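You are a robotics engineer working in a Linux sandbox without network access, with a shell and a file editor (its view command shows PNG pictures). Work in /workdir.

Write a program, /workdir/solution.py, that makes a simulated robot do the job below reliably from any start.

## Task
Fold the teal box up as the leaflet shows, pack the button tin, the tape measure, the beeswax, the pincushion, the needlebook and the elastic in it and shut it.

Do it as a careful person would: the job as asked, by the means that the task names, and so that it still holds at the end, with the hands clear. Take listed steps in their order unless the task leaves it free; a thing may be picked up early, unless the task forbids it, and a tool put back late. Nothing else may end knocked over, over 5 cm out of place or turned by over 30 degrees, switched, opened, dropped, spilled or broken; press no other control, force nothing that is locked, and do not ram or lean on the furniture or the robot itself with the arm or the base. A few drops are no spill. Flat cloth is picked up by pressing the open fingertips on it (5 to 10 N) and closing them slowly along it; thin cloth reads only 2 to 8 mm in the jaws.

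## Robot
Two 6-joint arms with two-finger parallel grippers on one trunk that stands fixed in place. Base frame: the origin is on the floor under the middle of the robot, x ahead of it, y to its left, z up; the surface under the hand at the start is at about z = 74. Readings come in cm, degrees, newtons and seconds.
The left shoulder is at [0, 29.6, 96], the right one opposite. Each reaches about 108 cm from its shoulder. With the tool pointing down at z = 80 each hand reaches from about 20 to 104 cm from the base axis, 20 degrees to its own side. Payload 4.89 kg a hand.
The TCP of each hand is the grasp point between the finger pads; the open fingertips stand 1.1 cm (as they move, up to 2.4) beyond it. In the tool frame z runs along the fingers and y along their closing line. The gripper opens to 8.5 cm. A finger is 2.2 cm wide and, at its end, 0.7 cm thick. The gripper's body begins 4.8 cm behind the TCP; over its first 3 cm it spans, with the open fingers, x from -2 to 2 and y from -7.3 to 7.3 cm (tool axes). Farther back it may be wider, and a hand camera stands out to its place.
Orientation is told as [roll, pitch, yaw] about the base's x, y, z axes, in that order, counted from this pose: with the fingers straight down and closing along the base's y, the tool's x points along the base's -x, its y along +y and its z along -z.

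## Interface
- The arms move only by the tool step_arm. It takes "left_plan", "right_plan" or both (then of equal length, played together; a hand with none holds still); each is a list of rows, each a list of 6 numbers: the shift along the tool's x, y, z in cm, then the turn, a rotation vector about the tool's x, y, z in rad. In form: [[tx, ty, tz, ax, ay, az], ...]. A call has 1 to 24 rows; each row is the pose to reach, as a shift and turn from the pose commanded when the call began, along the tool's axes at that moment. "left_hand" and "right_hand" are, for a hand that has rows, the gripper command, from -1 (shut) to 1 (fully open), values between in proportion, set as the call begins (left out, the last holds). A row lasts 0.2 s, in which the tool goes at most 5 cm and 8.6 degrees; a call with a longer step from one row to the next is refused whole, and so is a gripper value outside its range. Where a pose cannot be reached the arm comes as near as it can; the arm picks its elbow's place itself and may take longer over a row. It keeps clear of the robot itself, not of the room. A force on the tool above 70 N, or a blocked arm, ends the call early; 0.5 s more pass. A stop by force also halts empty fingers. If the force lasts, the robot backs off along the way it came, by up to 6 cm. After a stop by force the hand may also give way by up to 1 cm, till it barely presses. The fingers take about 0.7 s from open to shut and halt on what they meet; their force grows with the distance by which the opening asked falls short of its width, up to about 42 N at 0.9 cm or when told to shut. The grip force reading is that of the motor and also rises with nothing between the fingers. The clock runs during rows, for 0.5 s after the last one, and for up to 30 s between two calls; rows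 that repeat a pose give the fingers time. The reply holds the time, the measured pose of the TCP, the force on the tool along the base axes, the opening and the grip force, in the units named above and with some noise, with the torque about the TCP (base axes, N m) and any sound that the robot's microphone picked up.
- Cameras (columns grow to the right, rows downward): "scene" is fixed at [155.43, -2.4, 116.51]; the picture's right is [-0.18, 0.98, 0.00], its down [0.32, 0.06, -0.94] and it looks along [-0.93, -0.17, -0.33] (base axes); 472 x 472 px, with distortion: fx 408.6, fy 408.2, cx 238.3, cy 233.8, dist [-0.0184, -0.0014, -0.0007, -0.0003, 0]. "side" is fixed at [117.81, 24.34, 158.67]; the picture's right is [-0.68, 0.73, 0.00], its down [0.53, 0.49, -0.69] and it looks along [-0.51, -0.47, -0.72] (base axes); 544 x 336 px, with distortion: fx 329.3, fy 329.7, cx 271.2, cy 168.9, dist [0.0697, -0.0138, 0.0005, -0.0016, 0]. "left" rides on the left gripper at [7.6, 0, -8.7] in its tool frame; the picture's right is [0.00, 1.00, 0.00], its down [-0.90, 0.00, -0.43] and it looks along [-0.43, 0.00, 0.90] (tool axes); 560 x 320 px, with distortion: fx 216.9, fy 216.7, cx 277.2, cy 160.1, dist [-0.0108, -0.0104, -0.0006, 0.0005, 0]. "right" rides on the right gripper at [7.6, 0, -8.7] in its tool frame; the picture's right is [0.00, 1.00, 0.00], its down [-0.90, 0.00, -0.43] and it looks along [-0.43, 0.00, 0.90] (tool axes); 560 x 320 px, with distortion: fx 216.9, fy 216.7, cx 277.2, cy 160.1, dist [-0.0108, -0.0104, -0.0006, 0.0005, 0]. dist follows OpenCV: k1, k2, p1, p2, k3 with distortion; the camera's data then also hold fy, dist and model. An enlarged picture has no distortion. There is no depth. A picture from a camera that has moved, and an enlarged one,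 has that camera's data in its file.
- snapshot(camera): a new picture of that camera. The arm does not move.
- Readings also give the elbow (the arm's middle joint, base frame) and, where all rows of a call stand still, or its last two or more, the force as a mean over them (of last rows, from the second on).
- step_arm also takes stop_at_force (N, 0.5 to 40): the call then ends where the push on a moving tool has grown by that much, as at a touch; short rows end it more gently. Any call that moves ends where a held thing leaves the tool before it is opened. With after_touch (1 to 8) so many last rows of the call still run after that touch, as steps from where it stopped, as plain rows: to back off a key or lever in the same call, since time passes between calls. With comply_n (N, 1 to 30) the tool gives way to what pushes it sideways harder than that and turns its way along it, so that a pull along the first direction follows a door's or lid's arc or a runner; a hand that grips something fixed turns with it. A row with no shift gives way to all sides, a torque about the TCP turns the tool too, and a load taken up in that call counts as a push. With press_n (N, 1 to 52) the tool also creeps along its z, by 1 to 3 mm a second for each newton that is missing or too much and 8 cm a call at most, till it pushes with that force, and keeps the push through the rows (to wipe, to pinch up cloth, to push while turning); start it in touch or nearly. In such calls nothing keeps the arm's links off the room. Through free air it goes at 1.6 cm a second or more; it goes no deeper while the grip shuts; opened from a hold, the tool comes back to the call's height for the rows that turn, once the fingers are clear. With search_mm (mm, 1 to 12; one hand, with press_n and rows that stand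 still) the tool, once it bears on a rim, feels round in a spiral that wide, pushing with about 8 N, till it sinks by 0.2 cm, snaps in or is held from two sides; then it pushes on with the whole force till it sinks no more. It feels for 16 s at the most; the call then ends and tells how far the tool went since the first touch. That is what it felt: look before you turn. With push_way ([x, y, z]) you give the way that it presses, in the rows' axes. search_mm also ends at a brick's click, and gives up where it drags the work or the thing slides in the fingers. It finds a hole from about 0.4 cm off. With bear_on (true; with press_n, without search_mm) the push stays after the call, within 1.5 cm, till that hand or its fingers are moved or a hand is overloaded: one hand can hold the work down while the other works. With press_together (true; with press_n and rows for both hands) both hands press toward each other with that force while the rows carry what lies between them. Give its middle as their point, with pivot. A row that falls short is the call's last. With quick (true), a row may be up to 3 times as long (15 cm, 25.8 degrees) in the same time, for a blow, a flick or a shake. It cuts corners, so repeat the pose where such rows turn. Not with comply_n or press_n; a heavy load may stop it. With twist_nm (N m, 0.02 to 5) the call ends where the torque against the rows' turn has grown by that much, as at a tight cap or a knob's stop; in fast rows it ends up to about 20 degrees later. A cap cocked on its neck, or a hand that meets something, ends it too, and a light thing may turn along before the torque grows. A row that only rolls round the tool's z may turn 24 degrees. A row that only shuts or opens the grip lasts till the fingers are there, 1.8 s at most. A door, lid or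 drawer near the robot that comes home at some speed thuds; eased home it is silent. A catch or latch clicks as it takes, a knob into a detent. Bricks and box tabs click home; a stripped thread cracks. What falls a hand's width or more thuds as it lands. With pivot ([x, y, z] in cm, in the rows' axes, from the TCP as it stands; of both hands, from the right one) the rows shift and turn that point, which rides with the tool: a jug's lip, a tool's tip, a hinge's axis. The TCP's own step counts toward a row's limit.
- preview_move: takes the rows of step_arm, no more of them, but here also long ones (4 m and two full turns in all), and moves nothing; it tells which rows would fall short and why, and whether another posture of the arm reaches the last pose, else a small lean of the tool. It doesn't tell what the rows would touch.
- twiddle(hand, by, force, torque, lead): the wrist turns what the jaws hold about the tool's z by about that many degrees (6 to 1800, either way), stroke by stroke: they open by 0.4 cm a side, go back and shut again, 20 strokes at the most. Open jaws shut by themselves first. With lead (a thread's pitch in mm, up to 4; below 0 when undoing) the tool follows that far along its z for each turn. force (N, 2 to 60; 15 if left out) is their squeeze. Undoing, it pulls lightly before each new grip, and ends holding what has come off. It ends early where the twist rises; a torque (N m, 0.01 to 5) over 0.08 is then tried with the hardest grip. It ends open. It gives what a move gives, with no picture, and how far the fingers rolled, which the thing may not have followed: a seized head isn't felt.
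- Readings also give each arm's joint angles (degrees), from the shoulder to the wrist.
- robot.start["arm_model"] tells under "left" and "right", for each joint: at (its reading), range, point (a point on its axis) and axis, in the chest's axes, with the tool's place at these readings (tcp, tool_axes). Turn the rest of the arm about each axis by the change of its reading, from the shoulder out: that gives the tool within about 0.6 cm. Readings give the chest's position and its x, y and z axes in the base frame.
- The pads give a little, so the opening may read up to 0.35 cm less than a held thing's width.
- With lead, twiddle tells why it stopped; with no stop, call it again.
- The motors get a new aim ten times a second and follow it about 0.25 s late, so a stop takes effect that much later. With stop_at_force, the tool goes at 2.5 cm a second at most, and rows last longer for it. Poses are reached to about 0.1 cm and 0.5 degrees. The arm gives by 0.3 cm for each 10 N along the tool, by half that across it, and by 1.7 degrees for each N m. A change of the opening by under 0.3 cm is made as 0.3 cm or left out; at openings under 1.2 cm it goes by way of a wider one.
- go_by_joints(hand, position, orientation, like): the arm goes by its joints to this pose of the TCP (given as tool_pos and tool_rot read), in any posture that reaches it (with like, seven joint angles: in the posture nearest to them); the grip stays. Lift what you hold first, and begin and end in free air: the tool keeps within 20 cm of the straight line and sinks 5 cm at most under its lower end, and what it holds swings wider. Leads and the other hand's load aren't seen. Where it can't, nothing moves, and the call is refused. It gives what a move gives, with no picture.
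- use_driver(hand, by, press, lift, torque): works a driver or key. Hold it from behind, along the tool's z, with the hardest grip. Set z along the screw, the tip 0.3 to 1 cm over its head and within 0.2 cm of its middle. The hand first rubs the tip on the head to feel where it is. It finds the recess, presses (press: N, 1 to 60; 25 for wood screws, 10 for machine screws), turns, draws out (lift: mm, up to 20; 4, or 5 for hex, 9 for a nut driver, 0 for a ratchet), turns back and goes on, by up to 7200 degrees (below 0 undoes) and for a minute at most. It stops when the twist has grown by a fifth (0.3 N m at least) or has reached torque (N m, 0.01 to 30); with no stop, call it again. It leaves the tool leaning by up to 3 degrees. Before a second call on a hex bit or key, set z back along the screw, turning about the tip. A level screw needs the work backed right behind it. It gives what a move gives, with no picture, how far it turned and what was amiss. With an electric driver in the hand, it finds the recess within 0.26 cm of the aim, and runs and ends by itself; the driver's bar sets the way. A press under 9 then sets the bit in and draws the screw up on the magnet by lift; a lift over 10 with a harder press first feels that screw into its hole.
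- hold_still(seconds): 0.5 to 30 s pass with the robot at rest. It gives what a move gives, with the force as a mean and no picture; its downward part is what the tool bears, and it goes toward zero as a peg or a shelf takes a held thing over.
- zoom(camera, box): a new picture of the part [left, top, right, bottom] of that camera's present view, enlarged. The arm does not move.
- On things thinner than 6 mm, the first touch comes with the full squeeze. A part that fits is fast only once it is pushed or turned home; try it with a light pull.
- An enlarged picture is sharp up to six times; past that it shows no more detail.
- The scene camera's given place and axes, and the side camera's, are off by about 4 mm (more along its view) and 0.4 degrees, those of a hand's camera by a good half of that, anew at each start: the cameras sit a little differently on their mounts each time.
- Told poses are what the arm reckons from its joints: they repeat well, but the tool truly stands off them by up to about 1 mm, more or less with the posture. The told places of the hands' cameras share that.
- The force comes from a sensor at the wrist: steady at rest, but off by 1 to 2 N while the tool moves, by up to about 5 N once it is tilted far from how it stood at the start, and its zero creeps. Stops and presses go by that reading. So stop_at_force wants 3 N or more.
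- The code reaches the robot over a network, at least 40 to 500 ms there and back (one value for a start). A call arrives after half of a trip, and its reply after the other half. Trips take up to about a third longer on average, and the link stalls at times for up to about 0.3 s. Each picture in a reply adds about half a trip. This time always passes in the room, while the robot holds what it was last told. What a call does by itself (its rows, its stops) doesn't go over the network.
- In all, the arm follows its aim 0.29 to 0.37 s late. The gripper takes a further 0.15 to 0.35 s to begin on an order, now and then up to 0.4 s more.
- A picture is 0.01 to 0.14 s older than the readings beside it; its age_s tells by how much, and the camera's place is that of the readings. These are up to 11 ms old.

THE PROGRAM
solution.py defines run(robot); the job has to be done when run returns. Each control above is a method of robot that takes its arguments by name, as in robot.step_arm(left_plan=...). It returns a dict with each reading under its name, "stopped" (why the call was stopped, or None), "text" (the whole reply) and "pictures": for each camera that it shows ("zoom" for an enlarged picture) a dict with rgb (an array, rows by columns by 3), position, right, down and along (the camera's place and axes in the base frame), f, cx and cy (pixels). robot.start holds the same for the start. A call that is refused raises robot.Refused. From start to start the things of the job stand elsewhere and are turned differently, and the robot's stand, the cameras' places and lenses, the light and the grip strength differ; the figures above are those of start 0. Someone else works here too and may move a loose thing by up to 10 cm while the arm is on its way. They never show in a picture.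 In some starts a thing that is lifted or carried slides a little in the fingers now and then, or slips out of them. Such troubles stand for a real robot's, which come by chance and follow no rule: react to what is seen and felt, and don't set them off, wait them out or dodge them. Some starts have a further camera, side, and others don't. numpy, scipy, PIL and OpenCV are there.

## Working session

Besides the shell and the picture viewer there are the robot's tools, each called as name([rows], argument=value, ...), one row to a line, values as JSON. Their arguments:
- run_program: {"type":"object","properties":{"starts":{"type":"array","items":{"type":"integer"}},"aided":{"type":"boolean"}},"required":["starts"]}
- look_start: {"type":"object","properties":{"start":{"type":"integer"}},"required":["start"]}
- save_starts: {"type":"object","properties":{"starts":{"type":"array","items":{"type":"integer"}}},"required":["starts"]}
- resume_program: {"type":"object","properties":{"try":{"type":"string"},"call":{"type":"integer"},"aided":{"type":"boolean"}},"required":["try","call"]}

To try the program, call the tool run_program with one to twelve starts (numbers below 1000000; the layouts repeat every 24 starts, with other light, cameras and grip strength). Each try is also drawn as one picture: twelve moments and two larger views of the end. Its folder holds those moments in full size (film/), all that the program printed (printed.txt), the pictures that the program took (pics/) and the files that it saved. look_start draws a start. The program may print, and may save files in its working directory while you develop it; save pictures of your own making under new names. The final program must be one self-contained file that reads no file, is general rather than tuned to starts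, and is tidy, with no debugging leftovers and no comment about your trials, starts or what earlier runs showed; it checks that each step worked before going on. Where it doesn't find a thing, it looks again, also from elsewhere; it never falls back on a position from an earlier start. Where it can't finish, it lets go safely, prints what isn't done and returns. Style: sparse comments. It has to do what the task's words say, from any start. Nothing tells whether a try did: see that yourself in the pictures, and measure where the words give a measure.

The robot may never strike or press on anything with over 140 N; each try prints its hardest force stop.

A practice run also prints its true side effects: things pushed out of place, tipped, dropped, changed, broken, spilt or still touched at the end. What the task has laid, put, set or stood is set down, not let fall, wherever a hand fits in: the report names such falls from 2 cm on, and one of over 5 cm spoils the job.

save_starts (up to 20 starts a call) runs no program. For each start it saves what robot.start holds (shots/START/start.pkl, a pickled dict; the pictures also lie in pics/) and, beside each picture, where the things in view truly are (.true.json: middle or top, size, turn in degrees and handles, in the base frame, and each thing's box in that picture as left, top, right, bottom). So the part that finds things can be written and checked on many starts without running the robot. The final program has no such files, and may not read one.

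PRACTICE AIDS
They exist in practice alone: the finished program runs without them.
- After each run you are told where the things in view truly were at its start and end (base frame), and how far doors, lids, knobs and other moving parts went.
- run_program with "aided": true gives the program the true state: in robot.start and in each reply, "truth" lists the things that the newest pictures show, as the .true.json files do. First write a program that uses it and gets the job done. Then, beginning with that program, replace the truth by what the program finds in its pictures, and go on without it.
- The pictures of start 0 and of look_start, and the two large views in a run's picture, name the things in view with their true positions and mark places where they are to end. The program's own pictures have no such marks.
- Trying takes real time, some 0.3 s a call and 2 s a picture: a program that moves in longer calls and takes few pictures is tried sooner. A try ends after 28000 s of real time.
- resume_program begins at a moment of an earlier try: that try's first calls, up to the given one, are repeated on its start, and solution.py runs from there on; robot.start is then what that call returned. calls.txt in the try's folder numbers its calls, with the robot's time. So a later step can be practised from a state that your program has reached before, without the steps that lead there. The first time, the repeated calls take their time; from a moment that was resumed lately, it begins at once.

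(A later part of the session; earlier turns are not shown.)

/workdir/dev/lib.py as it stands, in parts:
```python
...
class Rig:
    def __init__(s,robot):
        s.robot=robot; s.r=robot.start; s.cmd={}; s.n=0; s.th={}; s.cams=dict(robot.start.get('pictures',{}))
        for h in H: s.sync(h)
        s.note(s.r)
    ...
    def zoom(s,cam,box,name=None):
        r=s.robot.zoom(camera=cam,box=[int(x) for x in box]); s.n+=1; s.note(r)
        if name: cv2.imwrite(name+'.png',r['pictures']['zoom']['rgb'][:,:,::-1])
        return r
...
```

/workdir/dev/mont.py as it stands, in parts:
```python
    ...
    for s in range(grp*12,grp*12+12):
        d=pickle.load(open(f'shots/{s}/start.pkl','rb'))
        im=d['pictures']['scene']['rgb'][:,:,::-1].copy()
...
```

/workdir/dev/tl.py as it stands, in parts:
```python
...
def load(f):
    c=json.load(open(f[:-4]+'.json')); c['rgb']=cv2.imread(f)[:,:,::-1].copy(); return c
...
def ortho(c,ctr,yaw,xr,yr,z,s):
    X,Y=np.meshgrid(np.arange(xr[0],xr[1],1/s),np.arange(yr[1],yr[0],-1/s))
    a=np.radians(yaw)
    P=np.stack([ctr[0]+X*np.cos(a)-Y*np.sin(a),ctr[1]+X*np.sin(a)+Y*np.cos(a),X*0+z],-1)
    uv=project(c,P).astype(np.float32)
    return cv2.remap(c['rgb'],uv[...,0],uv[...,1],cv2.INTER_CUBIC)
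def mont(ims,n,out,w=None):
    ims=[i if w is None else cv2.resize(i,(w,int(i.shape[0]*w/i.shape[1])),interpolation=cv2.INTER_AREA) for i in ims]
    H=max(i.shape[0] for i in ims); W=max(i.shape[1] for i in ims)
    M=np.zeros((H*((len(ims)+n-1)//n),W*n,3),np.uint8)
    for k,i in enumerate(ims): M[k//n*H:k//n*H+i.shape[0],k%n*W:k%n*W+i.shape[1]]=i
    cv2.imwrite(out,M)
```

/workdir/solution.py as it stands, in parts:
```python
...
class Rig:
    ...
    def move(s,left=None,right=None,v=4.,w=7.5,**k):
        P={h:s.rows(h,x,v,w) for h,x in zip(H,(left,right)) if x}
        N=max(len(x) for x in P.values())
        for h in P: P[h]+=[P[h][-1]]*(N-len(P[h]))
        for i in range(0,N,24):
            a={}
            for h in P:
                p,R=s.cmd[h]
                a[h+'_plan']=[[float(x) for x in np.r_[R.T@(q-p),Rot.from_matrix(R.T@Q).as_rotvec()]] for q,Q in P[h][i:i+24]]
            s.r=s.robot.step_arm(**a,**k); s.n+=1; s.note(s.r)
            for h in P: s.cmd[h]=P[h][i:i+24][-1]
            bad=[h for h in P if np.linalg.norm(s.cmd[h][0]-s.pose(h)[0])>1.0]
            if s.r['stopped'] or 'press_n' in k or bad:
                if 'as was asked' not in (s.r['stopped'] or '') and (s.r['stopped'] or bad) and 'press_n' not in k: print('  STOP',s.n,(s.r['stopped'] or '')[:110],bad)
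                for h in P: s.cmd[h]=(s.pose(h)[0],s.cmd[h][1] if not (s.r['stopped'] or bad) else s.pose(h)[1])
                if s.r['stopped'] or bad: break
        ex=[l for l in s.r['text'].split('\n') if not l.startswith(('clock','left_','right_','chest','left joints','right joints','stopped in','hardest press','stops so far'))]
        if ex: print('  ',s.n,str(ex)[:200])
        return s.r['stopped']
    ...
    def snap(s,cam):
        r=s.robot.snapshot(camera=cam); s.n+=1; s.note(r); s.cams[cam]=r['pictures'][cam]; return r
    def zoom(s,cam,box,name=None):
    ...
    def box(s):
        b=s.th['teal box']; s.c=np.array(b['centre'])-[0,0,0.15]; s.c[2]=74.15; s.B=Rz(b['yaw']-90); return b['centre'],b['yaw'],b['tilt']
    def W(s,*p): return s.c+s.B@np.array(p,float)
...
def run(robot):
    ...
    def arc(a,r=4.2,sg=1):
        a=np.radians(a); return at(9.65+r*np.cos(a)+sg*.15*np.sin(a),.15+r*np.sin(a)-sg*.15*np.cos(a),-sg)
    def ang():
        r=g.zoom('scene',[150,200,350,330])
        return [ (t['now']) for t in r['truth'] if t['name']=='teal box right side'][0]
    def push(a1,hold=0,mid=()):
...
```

```bash
cd /workdir
ls -la --time-style=full-iso runs/012_start18/solution.py runs/012_start18/film.png runs/011_start18/film.png; python3 -c "
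import sys; sys.path.insert(0,'dev')
from tl import *
F=sorted(glob.glob('runs/008_start18/pics/*zoom.png'))
s=36
c=load(F[0]); print(c['position']); out=ortho(c,[63.1,-26.1],-1,[5,23],[-16,16],74.45,s)
for x in range(5,23,1):
    cv2.line(out,((x-5)*s,0),((x-5)*s,12),(255,255,0),1); cv2.putText(out,str(x),((x-5)*s,25),0,.4,(255,255,0))
for y in range(-15,16,1):
    cv2.line(out,(0,(16-y)*s),(12,(16-y)*s),(255,255,0),1); cv2.putText(out,str(y),(14,(16-y)*s),0,.4,(255,255,0))
cv2.imwrite('dev/a.png',cv2.rotate(out[:,:,::-1],cv2.ROTATE_90_CLOCKWISE))
"
```

```text
-rw-r--r-- 1 agent agent 1098972 1970-01-01 00:00:00.000000000 +0000 runs/011_start18/film.png
-rw-r--r-- 1 agent agent 1129876 1970-01-01 00:00:00.000000000 +0000 runs/012_start18/film.png
-rw-r--r-- 1 agent agent    5977 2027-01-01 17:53:59.790928833 +0000 runs/012_start18/solution.py
[65.94, -16.85, 103.1]
```

View /workdir/dev/a.png

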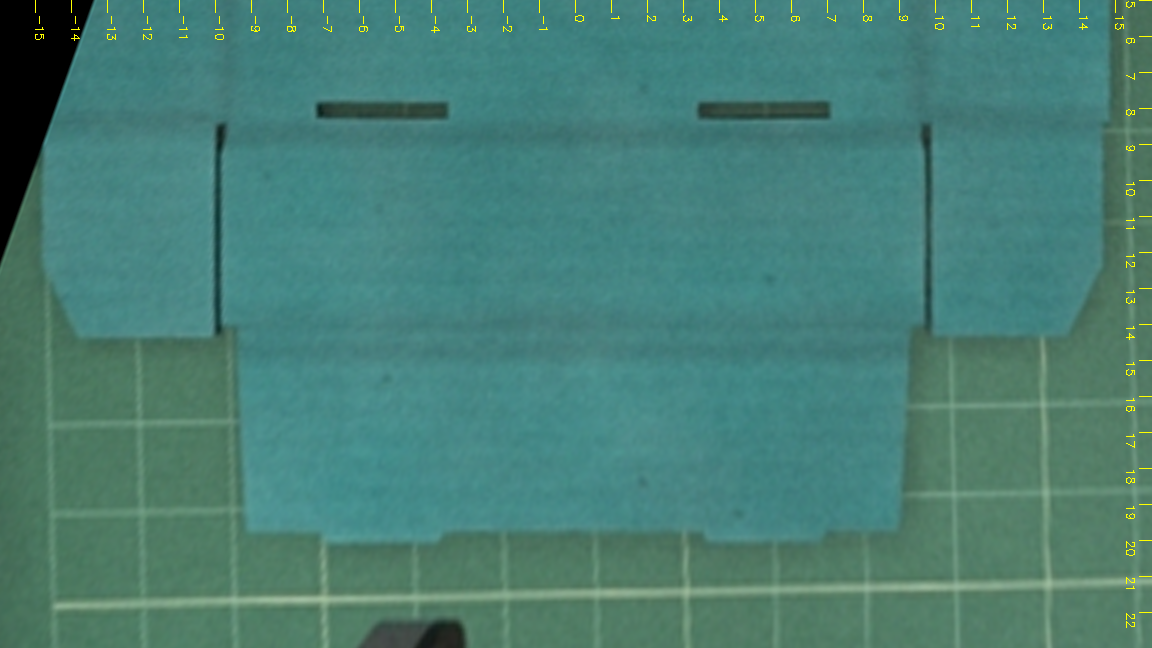

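```bash
cd /workdir
cat > dev/room.py <<'E'
import sys; sys.path.insert(0,'dev')
from tl import *
# mat and table outline from the fixed cameras
ims=[]
for s,cam in [(2,'scene'),(7,'side'),(14,'side')]:
    d=pickle.load(open(f'shots/{s}/start.pkl','rb')); c=d['pictures'][cam]
    o=ortho(c,[0,0],0,[10,125],[-60,10],74.1,5)
    for x in range(10,125,10): cv2.putText(o,str(x),((x-10)*5,12),0,.4,(255,255,0)); cv2.line(o,((x-10)*5,0),((x-10)*5,350),(255,255,0),1)
    for y in range(-60,10,10): cv2.putText(o,str(y),(0,(10-y)*5),0,.4,(255,255,0)); cv2.line(o,(0,(10-y)*5),(575,(10-y)*5),(255,255,0),1)
    ims.append(o[:,:,::-1])
mont(ims,3,'dev/a.png')
E
python3 dev/room.py
```

```text
(no output)
```

View /workdir/dev/a.png

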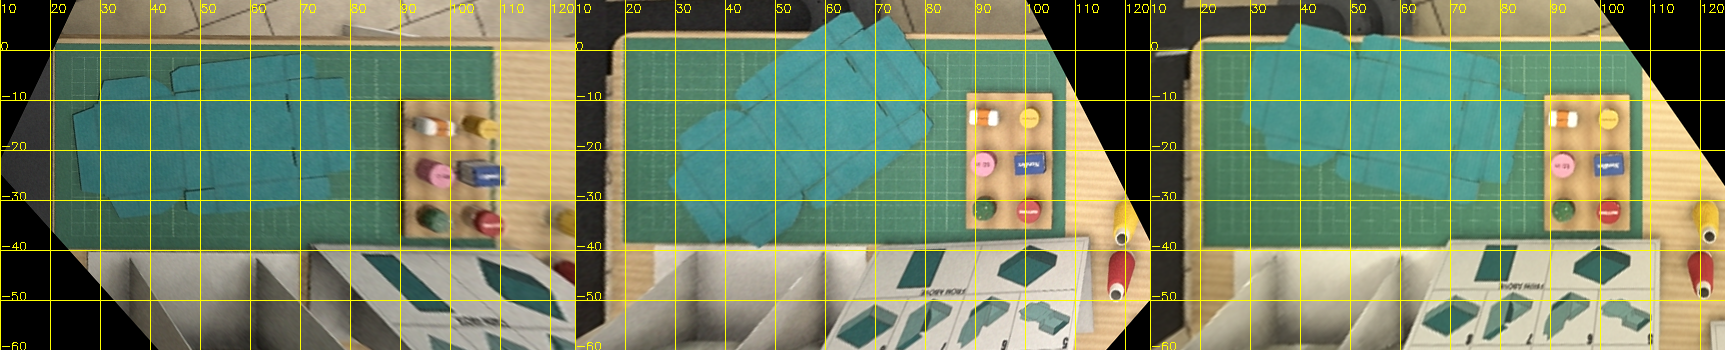

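```bash
cd /workdir
cat > dev/core.py <<'E'
import cv2
import numpy as np
from scipy.spatial.transform import Rotation

HANDS = ('left', 'right')
OTHER = {'left': 'right', 'right': 'left'}
EX, EY, EZ = np.eye(3)
DOWN = np.diag([-1.0, 1.0, -1.0])


class Trouble(Exception):
    pass


def sind(a):
    return np.sin(np.radians(a))


def cosd(a):
    return np.cos(np.radians(a))


def turn(axis, degrees):
    return Rotation.from_rotvec(np.radians(degrees) * np.asarray(axis, float)).as_matrix()


def attitude(yaw=0.0, lean=0.0, toward=EY):
    """Fingers down, turned by yaw, with the wrist leaning toward a level direction."""
    return turn(np.cross(EZ, toward), lean) @ turn(EZ, yaw) @ DOWN


def tip_reach(width):
    """How far the fingertips stand beyond the TCP at an opening."""
    return float(np.interp(width, [0, 2, 4, 6, 7.5, 8.5], [2.35, 2.36, 2.19, 1.85, 1.45, 1.08]))


class Frame:
    def __init__(self, origin, yaw):
        self.origin, self.yaw = np.array(origin, float), float(yaw)
        self.axes = turn(EZ, yaw)

    def world(self, p):
        return self.origin + np.asarray(p, float) @ self.axes.T

    def local(self, p):
        return (np.asarray(p, float) - self.origin) @ self.axes

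    def pose(self, point, R, offset=(0, 0, 2.35)):
        """The TCP pose that puts the tool's point `offset` at `point` with attitude R."""
        R = self.axes @ R
        return self.world(point) - R @ np.asarray(offset, float), R


class Arms:
    def __init__(self, robot):
        self.robot, self.reply = robot, robot.start
        self.aim = {h: self.pose(h) for h in HANDS}
        self.sounds = ''

    def pose(self, hand):
        R = Rotation.from_euler('xyz', self.reply[hand + '_tool_rot'], degrees=True).as_matrix()
        return np.array(self.reply[hand + '_tool_pos'], float), R @ DOWN

    def tip(self, hand, offset=(0, 0, 2.35)):
        p, R = self.pose(hand)
        return p + R @ np.asarray(offset, float)

    def force(self, hand):
        return np.array(self.reply[hand + '_ft_force'], float)

    def width(self, hand):
        return self.reply[hand + '_grip_width']

    def rows(self, hand, way, step, swing):
        rows, (p, R) = [], self.aim[hand]
        for q, Q in way:
            w = Rotation.from_matrix(R.T @ Q).as_rotvec()
            n = max(1, int(np.ceil(max(np.linalg.norm(q - p) / step, np.degrees(np.linalg.norm(w)) / swing) - 1e-6)))
            rows += [(p + (q - p) * i / n, R @ Rotation.from_rotvec(w * i / n).as_matrix()) for i in range(1, n + 1)]
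            p, R = q, Q
        return rows

    def move(self, ways, step=4.0, swing=7.5, rest=0, grip=None, **options):
        """Plays the ways (lists of TCP poses) of one or both hands; returns why it stopped early, or None."""
        rows = {h: self.rows(h, way, step, swing) for h, way in ways.items()}
        count = max(map(len, rows.values())) + rest
        for h, width in (grip or {}).items():
            options[h + '_hand'] = float(np.clip(width / 4.25 - 1, -1, 1))
        for first in range(0, count, 24):
            plans = {}
            for h, r in rows.items():
                p, R = self.aim[h]
                part = [r[min(i, len(r) - 1)] for i in range(first, min(count, first + 24))]
                plans[h + '_plan'] = [np.r_[R.T @ (q - p), Rotation.from_matrix(R.T @ Q).as_rotvec()].tolist()
                                      for q, Q in part]
                self.aim[h] = part[-1]
            self.reply = self.robot.step_arm(**plans, **options)
            stopped = self.reply['stopped']
            if not stopped and 'out of reach' in self.reply['text']:
                stopped = 'out of reach'
            if stopped:
                for h in rows:
                    p, R = self.pose(h)
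                    near = np.trace(R.T @ self.aim[h][1]) > 2.9995
                    self.aim[h] = p, self.aim[h][1] if near else R
                return stopped
        return None

    def go(self, hand, *way, grip=None, **options):
        return self.move({hand: way or [self.aim[hand]]}, grip=None if grip is None else {hand: grip}, **options)

    def shifted(self, hand, by):
        p, R = self.aim[hand]
        return p + by, R

    def feel(self, hand, by, force=4.0, step=0.3):
        """Moves until a touch; says whether there was one."""
        return bool(self.go(hand, self.shifted(hand, by), step=step, stop_at_force=force))

    def wait(self, seconds):
        self.reply = self.robot.hold_still(seconds=seconds)
E
cat > dev/ops.py <<'E'

CARD = 0.3
TIP = 2.35
OUTWARD = {'left': 1, 'right': -1}


class Job:
    def __init__(self, robot):
        self.robot, self.arms = robot, Arms(robot)
        self.box = None

    def travel(self, hand, pose, height=14.0, **options):
        """Up, across and down to a pose."""
        (p, R), (q, Q) = self.arms.aim[hand], pose
        z = self.box.origin[2] + height
        self.arms.go(hand, (np.r_[p[:2], max(z, p[2])], R), (np.r_[q[:2], max(z, q[2])], Q), pose, **options)

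    def hold(self, hand, x, y, depth=1.2, lean=28.0, toward=None):
        """Presses the card down on the mat with shut fingers."""
        s = OUTWARD[hand]
        R = attitude(-90 * s, lean, s * EY if toward is None else toward)
        self.travel(hand, self.box.pose([x, y, 2.0], R), grip=0)
        if not self.arms.feel(hand, -2.5 * EZ):
            raise Trouble('no card under the fingers')
        self.arms.go(hand, self.arms.shifted(hand, -depth * EZ), step=0.4)

    def lift_off(self, hand, by=3.0):
        self.arms.go(hand, self.arms.shifted(hand, by * EZ), step=1.5)

    def slide(self, goal, spots):
        arms = self.arms
        R = {h: attitude(0, 15, OUTWARD[h] * EY if h == 'left' else EY) for h in HANDS}
        for h in HANDS:
            self.travel(h, self.box.pose(np.r_[spots[h], 2.0], R[h]), grip=0)
        for h in HANDS:
            if not arms.feel(h, -2.5 * EZ):
                raise Trouble('no card under the fingers')
        arms.move({h: [arms.shifted(h, -0.35 * EZ)] for h in HANDS})
        grasp = {h: (self.box.local(arms.aim[h][0]), self.box.axes.T @ arms.aim[h][1]) for h in HANDS}
        frames = [Frame(self.box.origin + (goal.origin - self.box.origin) * t,
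                        self.box.yaw + (goal.yaw - self.box.yaw) * t) for t in np.linspace(0, 1, 21)[1:]]
        arms.move({h: [f.pose(*grasp[h], (0, 0, 0)) for f in frames] for h in HANDS}, rest=2)
        arms.move({h: [arms.shifted(h, 3 * EZ)] for h in HANDS}, step=1.5)
        self.box = goal

    def fold_flap(self, hand, hinge, out, length, angle, yaw=0.0, dwell=0.0):
        """Lifts a flat flap by its edge, then pushes it over to `angle` by its outer face."""
        arms, box = self.arms, self.box
        R = attitude(yaw)
        hinge = np.r_[hinge, 0.0]
        edge = np.array([0, 0, TIP]) - 0.6 * R.T @ out

        def at(u, v):
            return box.pose(hinge + u * out + v * EZ, R, edge)

        def push(a):
            r = length - 1.1
            if a < 90:
                return at(length * cosd(a) + 0.15 * sind(a), 0.15 + length * sind(a) - 1.1)
            return at(r * cosd(a) + 0.15 * sind(a), 0.15 + r * sind(a) - 0.15 * cosd(a))

        self.travel(hand, at(length + 1.0, 1.2), grip=0)
        arms.feel(hand, -1.7 * EZ, 3.5, 0.25); dbg(self, hand, 'mat')
        if not arms.feel(hand, -2.0 * box.axes @ out, 5.0, 0.25):
            raise Trouble('missed the edge of a flap')
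        p = box.local(arms.tip(hand, edge)) - hinge
        u, v = p @ out, p[2] - 0.03; dbg(self, hand, 'edge %.2f %.2f' % (u - length, v))
        arms.go(hand, at(u - 0.6, v), step=0.2, rest=1); dbg(self, hand, 'preload')
        arms.go(hand, *[at(u - length + (length - 0.6) * cosd(a), v + length * sind(a) - 0.25 * sind(a)) for a in range(4, 61, 4)], step=1); dbg(self, hand, 'arc')
        arms.go(hand, at(length * cosd(45) + 0.2, v + length * sind(45)), at(length + 0.8, length * sind(35)),
                at(length + 0.8, length * sind(28) - 1.0), step=0.8)
        arms.go(hand, *[push(a) for a in np.linspace(28, angle, 20)], step=1, rest=2); dbg(self, hand, 'fold', 1)
        if dwell:
            arms.wait(dwell)
        arms.go(hand, *[push(a) for a in np.linspace(angle, 60, 8)], at(length + 1.0, length * sind(60) - 1), step=1.5)

    def fold_ear(self, hand, side, end):
        """Sweeps an ear round with one finger and pinches it flat against its side wall."""
        arms, box = self.arms, self.box
        R, width = attitude(0), 7.0
        root = np.array([8.35 * end, 9.65 * side, 0.0])

        def at(along, inward, width=width):
            return box.pose(root + [end * along, -side * inward, 2.3], R, (0, 0, tip_reach(width)))

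        def sweep(a):
            r = 4.2
            face = min(1.0, max(0.0, (a - 70) / 40))
            finger = np.array([r * cosd(a), r * sind(a)]) + np.array([1.1 * sind(a) if a > 20 else 0.0, 0]) * 1.0
            inner = finger[1] - (0.75 * (1 - face))
            return at(finger[0], inner - width / 2)

        self.travel(hand, at(4.2, -width / 2 - 3.6), 11, grip=width)
        arms.go(hand, *[sweep(a) for a in np.linspace(0, 130, 22)], step=1, rest=1); dbg(self, hand, 'swept', 1)
        arms.go(hand, at(-3.6, -0.2), step=0.6, rest=1); dbg(self, hand, 'ready', 1)
        for w in (5.0, 3.0, 1.4):
            arms.go(hand, at(-3.6, w / 2 * 0 - 0.2 + (7 - w) / 5.6 * 0.6, w), grip=w, rest=3)
        dbg(self, hand, 'pinched', 1)
        arms.go(hand, at(-3.6, -0.2), grip=width, rest=3)
        self.lift_off(hand, 6)
E
cat > dev/dbg.py <<'E'

np.set_printoptions(precision=2,suppress=True,linewidth=200)
class Spy:
    def __init__(s,robot,n0=0): s._r=robot; s.start=robot.start; s.n=n0; s.Refused=robot.Refused; s.cams=dict(robot.start.get('pictures',{})); s.th={}; s.last=None
    def __getattr__(s,name):
        f=getattr(s._r,name)
        def call(**k):
            r=f(**k); s.n+=1; s.last=r
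            for t in r.get('truth') or []: s.th[t['name']]=t
            if name=='snapshot': s.cams[k['camera']]=r['pictures'][k['camera']]
            ex=[l for l in r['text'].split('\n') if l and not l.startswith(('clock','left_','right_','chest','left joints','right joints','hardest press','stops so far')) and 'as was asked' not in l]
            if ex and name not in ('zoom','snapshot'): print(' !',s.n,str(ex)[:230])
            return r
        return call
def dproj(c,P):
    d=np.asarray(P,float)-c['position']; z=d@c['along']
    return np.array([c['f']*(d@c['right'])/z+c['cx'],c['f']*(d@c['down'])/z+c['cy']])
SHORT={'left side':'N','right side':'P','left front ear':'NF','right front ear':'PF','left back ear':'NB','right back ear':'PB','front wall':'FW','wall top':'WT','inner wall':'IW','back wall':'BW','lid':'LID','lid flap':'FL','left lid wing':'NW','right lid wing':'PW'}
def angles(r):
    d={SHORT[t['name'][9:]]:t['now'] for t in r.get('truth') or [] if 'now' in t and 'teal' in t['name']}
    return ' '.join('%s=%.0f'%(k,d[k]) for k in SHORT.values() if k in d and abs(d[k])>0.5)
def view(job,cam,P,rad,name):
    sp=job.robot
    if cam not in sp.cams: sp.snapshot(camera=cam)
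    c=sp.cams[cam]; u,v=dproj(c,P); h,w=c['rgb'].shape[:2]
    a=c['f']*rad/((np.array(P)-c['position'])@c['along']); b=a*w/h
    r=sp.zoom(camera=cam,box=[int(x) for x in [max(0,u-b),max(0,v-a),min(w,u+b),min(h,v+a)]])
    im=r['pictures']['zoom']['rgb'][:,:,::-1].copy(); cv2.putText(im,'%d %s'%(sp.n,name),(4,16),0,.55,(0,0,255),2)
    cv2.imwrite('v%03d.png'%sp.n,im)
    return r
LEVEL=[1]; CAM=['side']
def dbg(job,hand,tag,pic=0):
    a=job.arms; b=job.box; s=''
    if pic and pic<=LEVEL[0]:
        P=b.world([0,0,3])*0.4+0.6*a.tip(hand); P[2]=b.origin[2]+5
        s=angles(view(job,CAM[0],P,13,tag))
    if pic or LEVEL[0]>0: print(job.robot.n,hand[0],tag,'tip',b.local(a.tip(hand)),'F',(a.force(hand)@b.axes).round(1),'w',a.width(hand),s)
PIV={'left side':(0,-9.65),'right side':(0,9.65),'front wall':(8.65,0),'back wall':(-8.65,0)}
def truebox(job,cam='side'):
    r=job.robot.snapshot(camera=cam); T={t['name']:t for t in r['truth']}
    b=T['teal box']; c=np.array(b['centre']); yaw=b['yaw']-90
    A=[[0,0]];Q=[c[:2]]
    for n,p in PIV.items():
        if 'teal box '+n in T: A.append(p);Q.append(T['teal box '+n]['pivot'][:2])
    A=np.array(A,float);Q=np.array(Q); a=A-A.mean(0); q=Q-Q.mean(0)
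    if len(A)>2: yaw=np.degrees(np.arctan2((a[:,0]*q[:,1]-a[:,1]*q[:,0]).sum(),(a*q).sum()))
    o=Q.mean(0)-turn(EZ,yaw)[:2,:2]@A.mean(0)
    job.box=Frame([o[0],o[1],74.07],yaw); print(job.robot.n,'BOX',o,'%.1f'%yaw,'tilt',b['tilt'],angles(r))
E
cat > dev/x1.py <<'E'
def run(robot):
    job=Job(Spy(robot)); arms=job.arms; truebox(job)
    arms.move({'right':[(np.array([70,-20,110.]),DOWN)],'left':[(np.array([45,10,105.]),DOWN)]})
    job.slide(Frame([60,-6.5,74.07],0),{'left':[-20,0],'right':[11,0]}); truebox(job)
    job.travel('left',job.box.pose([0,22,12],attitude(0)))
    job.hold('right',0,-3); dbg(job,'right','hold')
    job.fold_flap('left',[0,9.65],EY,5.35,133); job.lift_off('left',5); truebox(job)
    job.fold_ear('left',1,1); truebox(job)
    job.fold_ear('left',1,-1); truebox(job)
E
cat > mk.sh <<'E'
#!/bin/bash
cd /workdir; cat dev/core.py dev/ops.py dev/dbg.py dev/$1.py > solution.py; python3 -m py_compile solution.py
E
cat > vw.sh <<'E'
#!/bin/bash
# montage of the latest run's v*.png : vw.sh cols width [first last]
cd /workdir; python3 - "$@" <<'P'
import sys; sys.path.insert(0,'dev')
from tl import *
d=sorted(glob.glob('runs/*'))[-1]; F=sorted(glob.glob(d+'/v*.png')); a=[int(x) for x in sys.argv[1:]]
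if len(a)>2: F=[f for f in F if a[2]<=int(f[-7:-4])<=a[3]]
mont([cv2.imread(f) for f in F],a[0],'dev/a.png',a[1])
P
E
chmod +x mk.sh vw.sh; ./mk.sh x1
```

```text
(no output)
```

run_program(starts=[14], aided=true)

```text
start 14: the program ran to its end; ended at 96 s after 51 calls; force stops 0; side effects: kit box is still touched; picture: runs/013_start14/film.png
truly, at the start (base frame, cm): teal box middle [64.0, -13.4, 74.3], turned 78.0 degrees; button tin middle [102.0, -31.0, 75.9], turned -180.0 degrees; teal box inside top [63.9, -13.4, 74.4], turned 78.0 degrees; tape measure middle [93.0, -22.0, 75.8], turned -180.0 degrees; beeswax middle [102.0, -13.0, 75.8], turned -180.0 degrees; pincushion middle [93.0, -31.0, 75.9], turned -180.0 degrees; needlebook middle [102.0, -22.0, 75.8], turned -176.0 degrees; elastic middle [93.0, -13.0, 75.8], turned 177.0 degrees; helicopter leaflet middle [48.0, -48.9, 87.3], turned 0.0 degrees; lower rotor middle [62.5, -62.3, 74.7], turned 0.0 degrees; teal box right back ear middle [55.5, 0.9, 74.3], turned to 0.0 degrees (shut 90.0, open 0.0); helicopter frame middle [56.5, -68.5, 75.8], turned 0.0 degrees; teal box left side middle [61.5, -25.5, 74.3], turned to 0.0 degrees (shut 90.0, open 0.0); teal box right lid wing middle [44.4, 2.2, 74.3], turned to 0.0 degrees (shut 90.0, open 0.0); teal box right side middle [66.6, -1.4, 74.3], turned to 0.0 degrees (shut 90.0, open 0.0); teal box left back ear middle [50.5, -23.1, 74.3], turned to 0.0 degrees (shut 90.0, open 0.0)
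truly, at the end (base frame, cm): teal box middle [60.7, -8.0, 74.3], turned 88.0 degrees; button tin middle [102.0, -31.0, 75.9], turned -180.0 degrees; teal box inside top [60.6, -8.0, 74.4], turned 88.0 degrees; tape measure middle [93.0, -22.0, 75.8], turned -180.0 degrees; beeswax middle [102.0, -13.0, 75.8], turned -180.0 degrees; pincushion middle [93.0, -31.0, 75.9], turned -180.0 degrees; needlebook middle [102.0, -22.0, 75.8], turned -176.0 degrees; elastic middle [93.0, -13.0, 75.8], turned 177.0 degrees; teal box left side middle [60.2, -20.3, 74.3], turned to 0.1 degrees (shut 90.0, open 0.0); teal box right side middle [61.3, 4.3, 74.3], turned to 0.2 degrees (shut 90.0, open 0.0); teal box right back ear middle [50.0, 4.7, 74.3], turned to -0.0 degrees (shut 90.0, open 0.0); teal box back wall middle [49.4, -7.5, 74.3], turned to 0.0 degrees (shut 90.0, open 0.0); teal box front wall middle [72.1, -8.5, 74.3], turned to -0.0 degrees (shut 90.0, open 0.0); teal box left back ear middle [49.0, -19.8, 74.3], turned to 0.0 degrees (shut 90.0, open 0.0); teal box left front ear middle [71.5, -20.8, 74.3], turned to 0.0 degrees (shut 90.0, open 0.0); teal box wall top middle [75.0, -8.6, 74.3], turned to 0.0 degrees (shut 90.0, open 0.0)
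truly, parts that move: teal box right back ear turns from 90 (shut) to 0 (open) degrees: 0 at the start, 0 to 0 on the way, -0 at the end; teal box left side turns from 90 (shut) to 0 (open) degrees: 0 at the start, 0 to 0.1 on the way, 0.1 at the end; teal box right lid wing turns from 90 (shut) to 0 (open) degrees: 0 at the start, 0 to 0 on the way, 0 at the end; teal box right side turns from 90 (shut) to 0 (open) degrees: 0 at the start, -1.8 to 0.2 on the way, 0.2 at the end; teal box left back ear turns from 90 (shut) to 0 (open) degrees: 0 at the start, 0 to 0 on the way, 0 at the end; teal box lid turns from 90 (shut) to 0 (open) degrees: -0 at the start, -0 to -0 on the way, 0 at the end; teal box front wall turns from 90 (shut) to 0 (open) degrees: -0 at the start, -0 to -0 on the way, -0 at the end; teal box left front ear turns from 90 (shut) to 0 (open) degrees: -0 at the start, -0 to -0 on the way, 0 at the end
1 BOX [ 64.03 -13.43] -11.7 tilt 0 
10 BOX [60.73 -7.6 ] -2.6 tilt 0 
14 r hold tip [-0.01 -3.03  0.85] F [-8.5 -0.3 30.2] w 0.0 
16 l mat tip [ 0.01 16.57 -0.42] F [0.1 0.2 0.5] w 0.0 
17 l edge 0.43 -0.41 tip [ 0.01 16.03 -0.38] F [ 0.1 -0.3  0.5] w 0.0 
18 l preload tip [ 0.01 15.59 -0.43] F [0.5 4.5 1.1] w 0.0 
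19 l arc tip [ 0.07 13.01  3.92] F [-0.1 -0.2  0.2] w 0.0 
22 l fold tip [0.01 7.53 3.26] F [0.6 0.4 0.6] w 0.0 
25 BOX [60.74 -8.04] -2.5 tilt 0 
29 l swept tip [6.5  9.94 1.43] F [ 0.5 -0.1  0.7] w 7.1 
31 l ready tip [4.76 9.92 1.47] F [ 0.8 -0.7  0.9] w 7.1 
35 l pinched tip [4.79 9.31 2.26] F [-0.1  0.2  0.1] w 1.35 
38 BOX [60.74 -8.04] -2.5 tilt 0 
42 l swept tip [-6.45  9.95  1.46] F [-0.5  0.2  0.1] w 7.0 
44 l ready tip [-4.78  9.86  1.49] F [-0.2  0.3  0.1] w 7.0 
48 l pinched tip [-4.74  9.27  2.26] F [0.8 0.3 0.5] w 1.39 
51 BOX [60.74 -8.04] -2.5 tilt 0
```

```bash
cd /workdir; ./vw.sh 3 480
```

```text
(no output)
```

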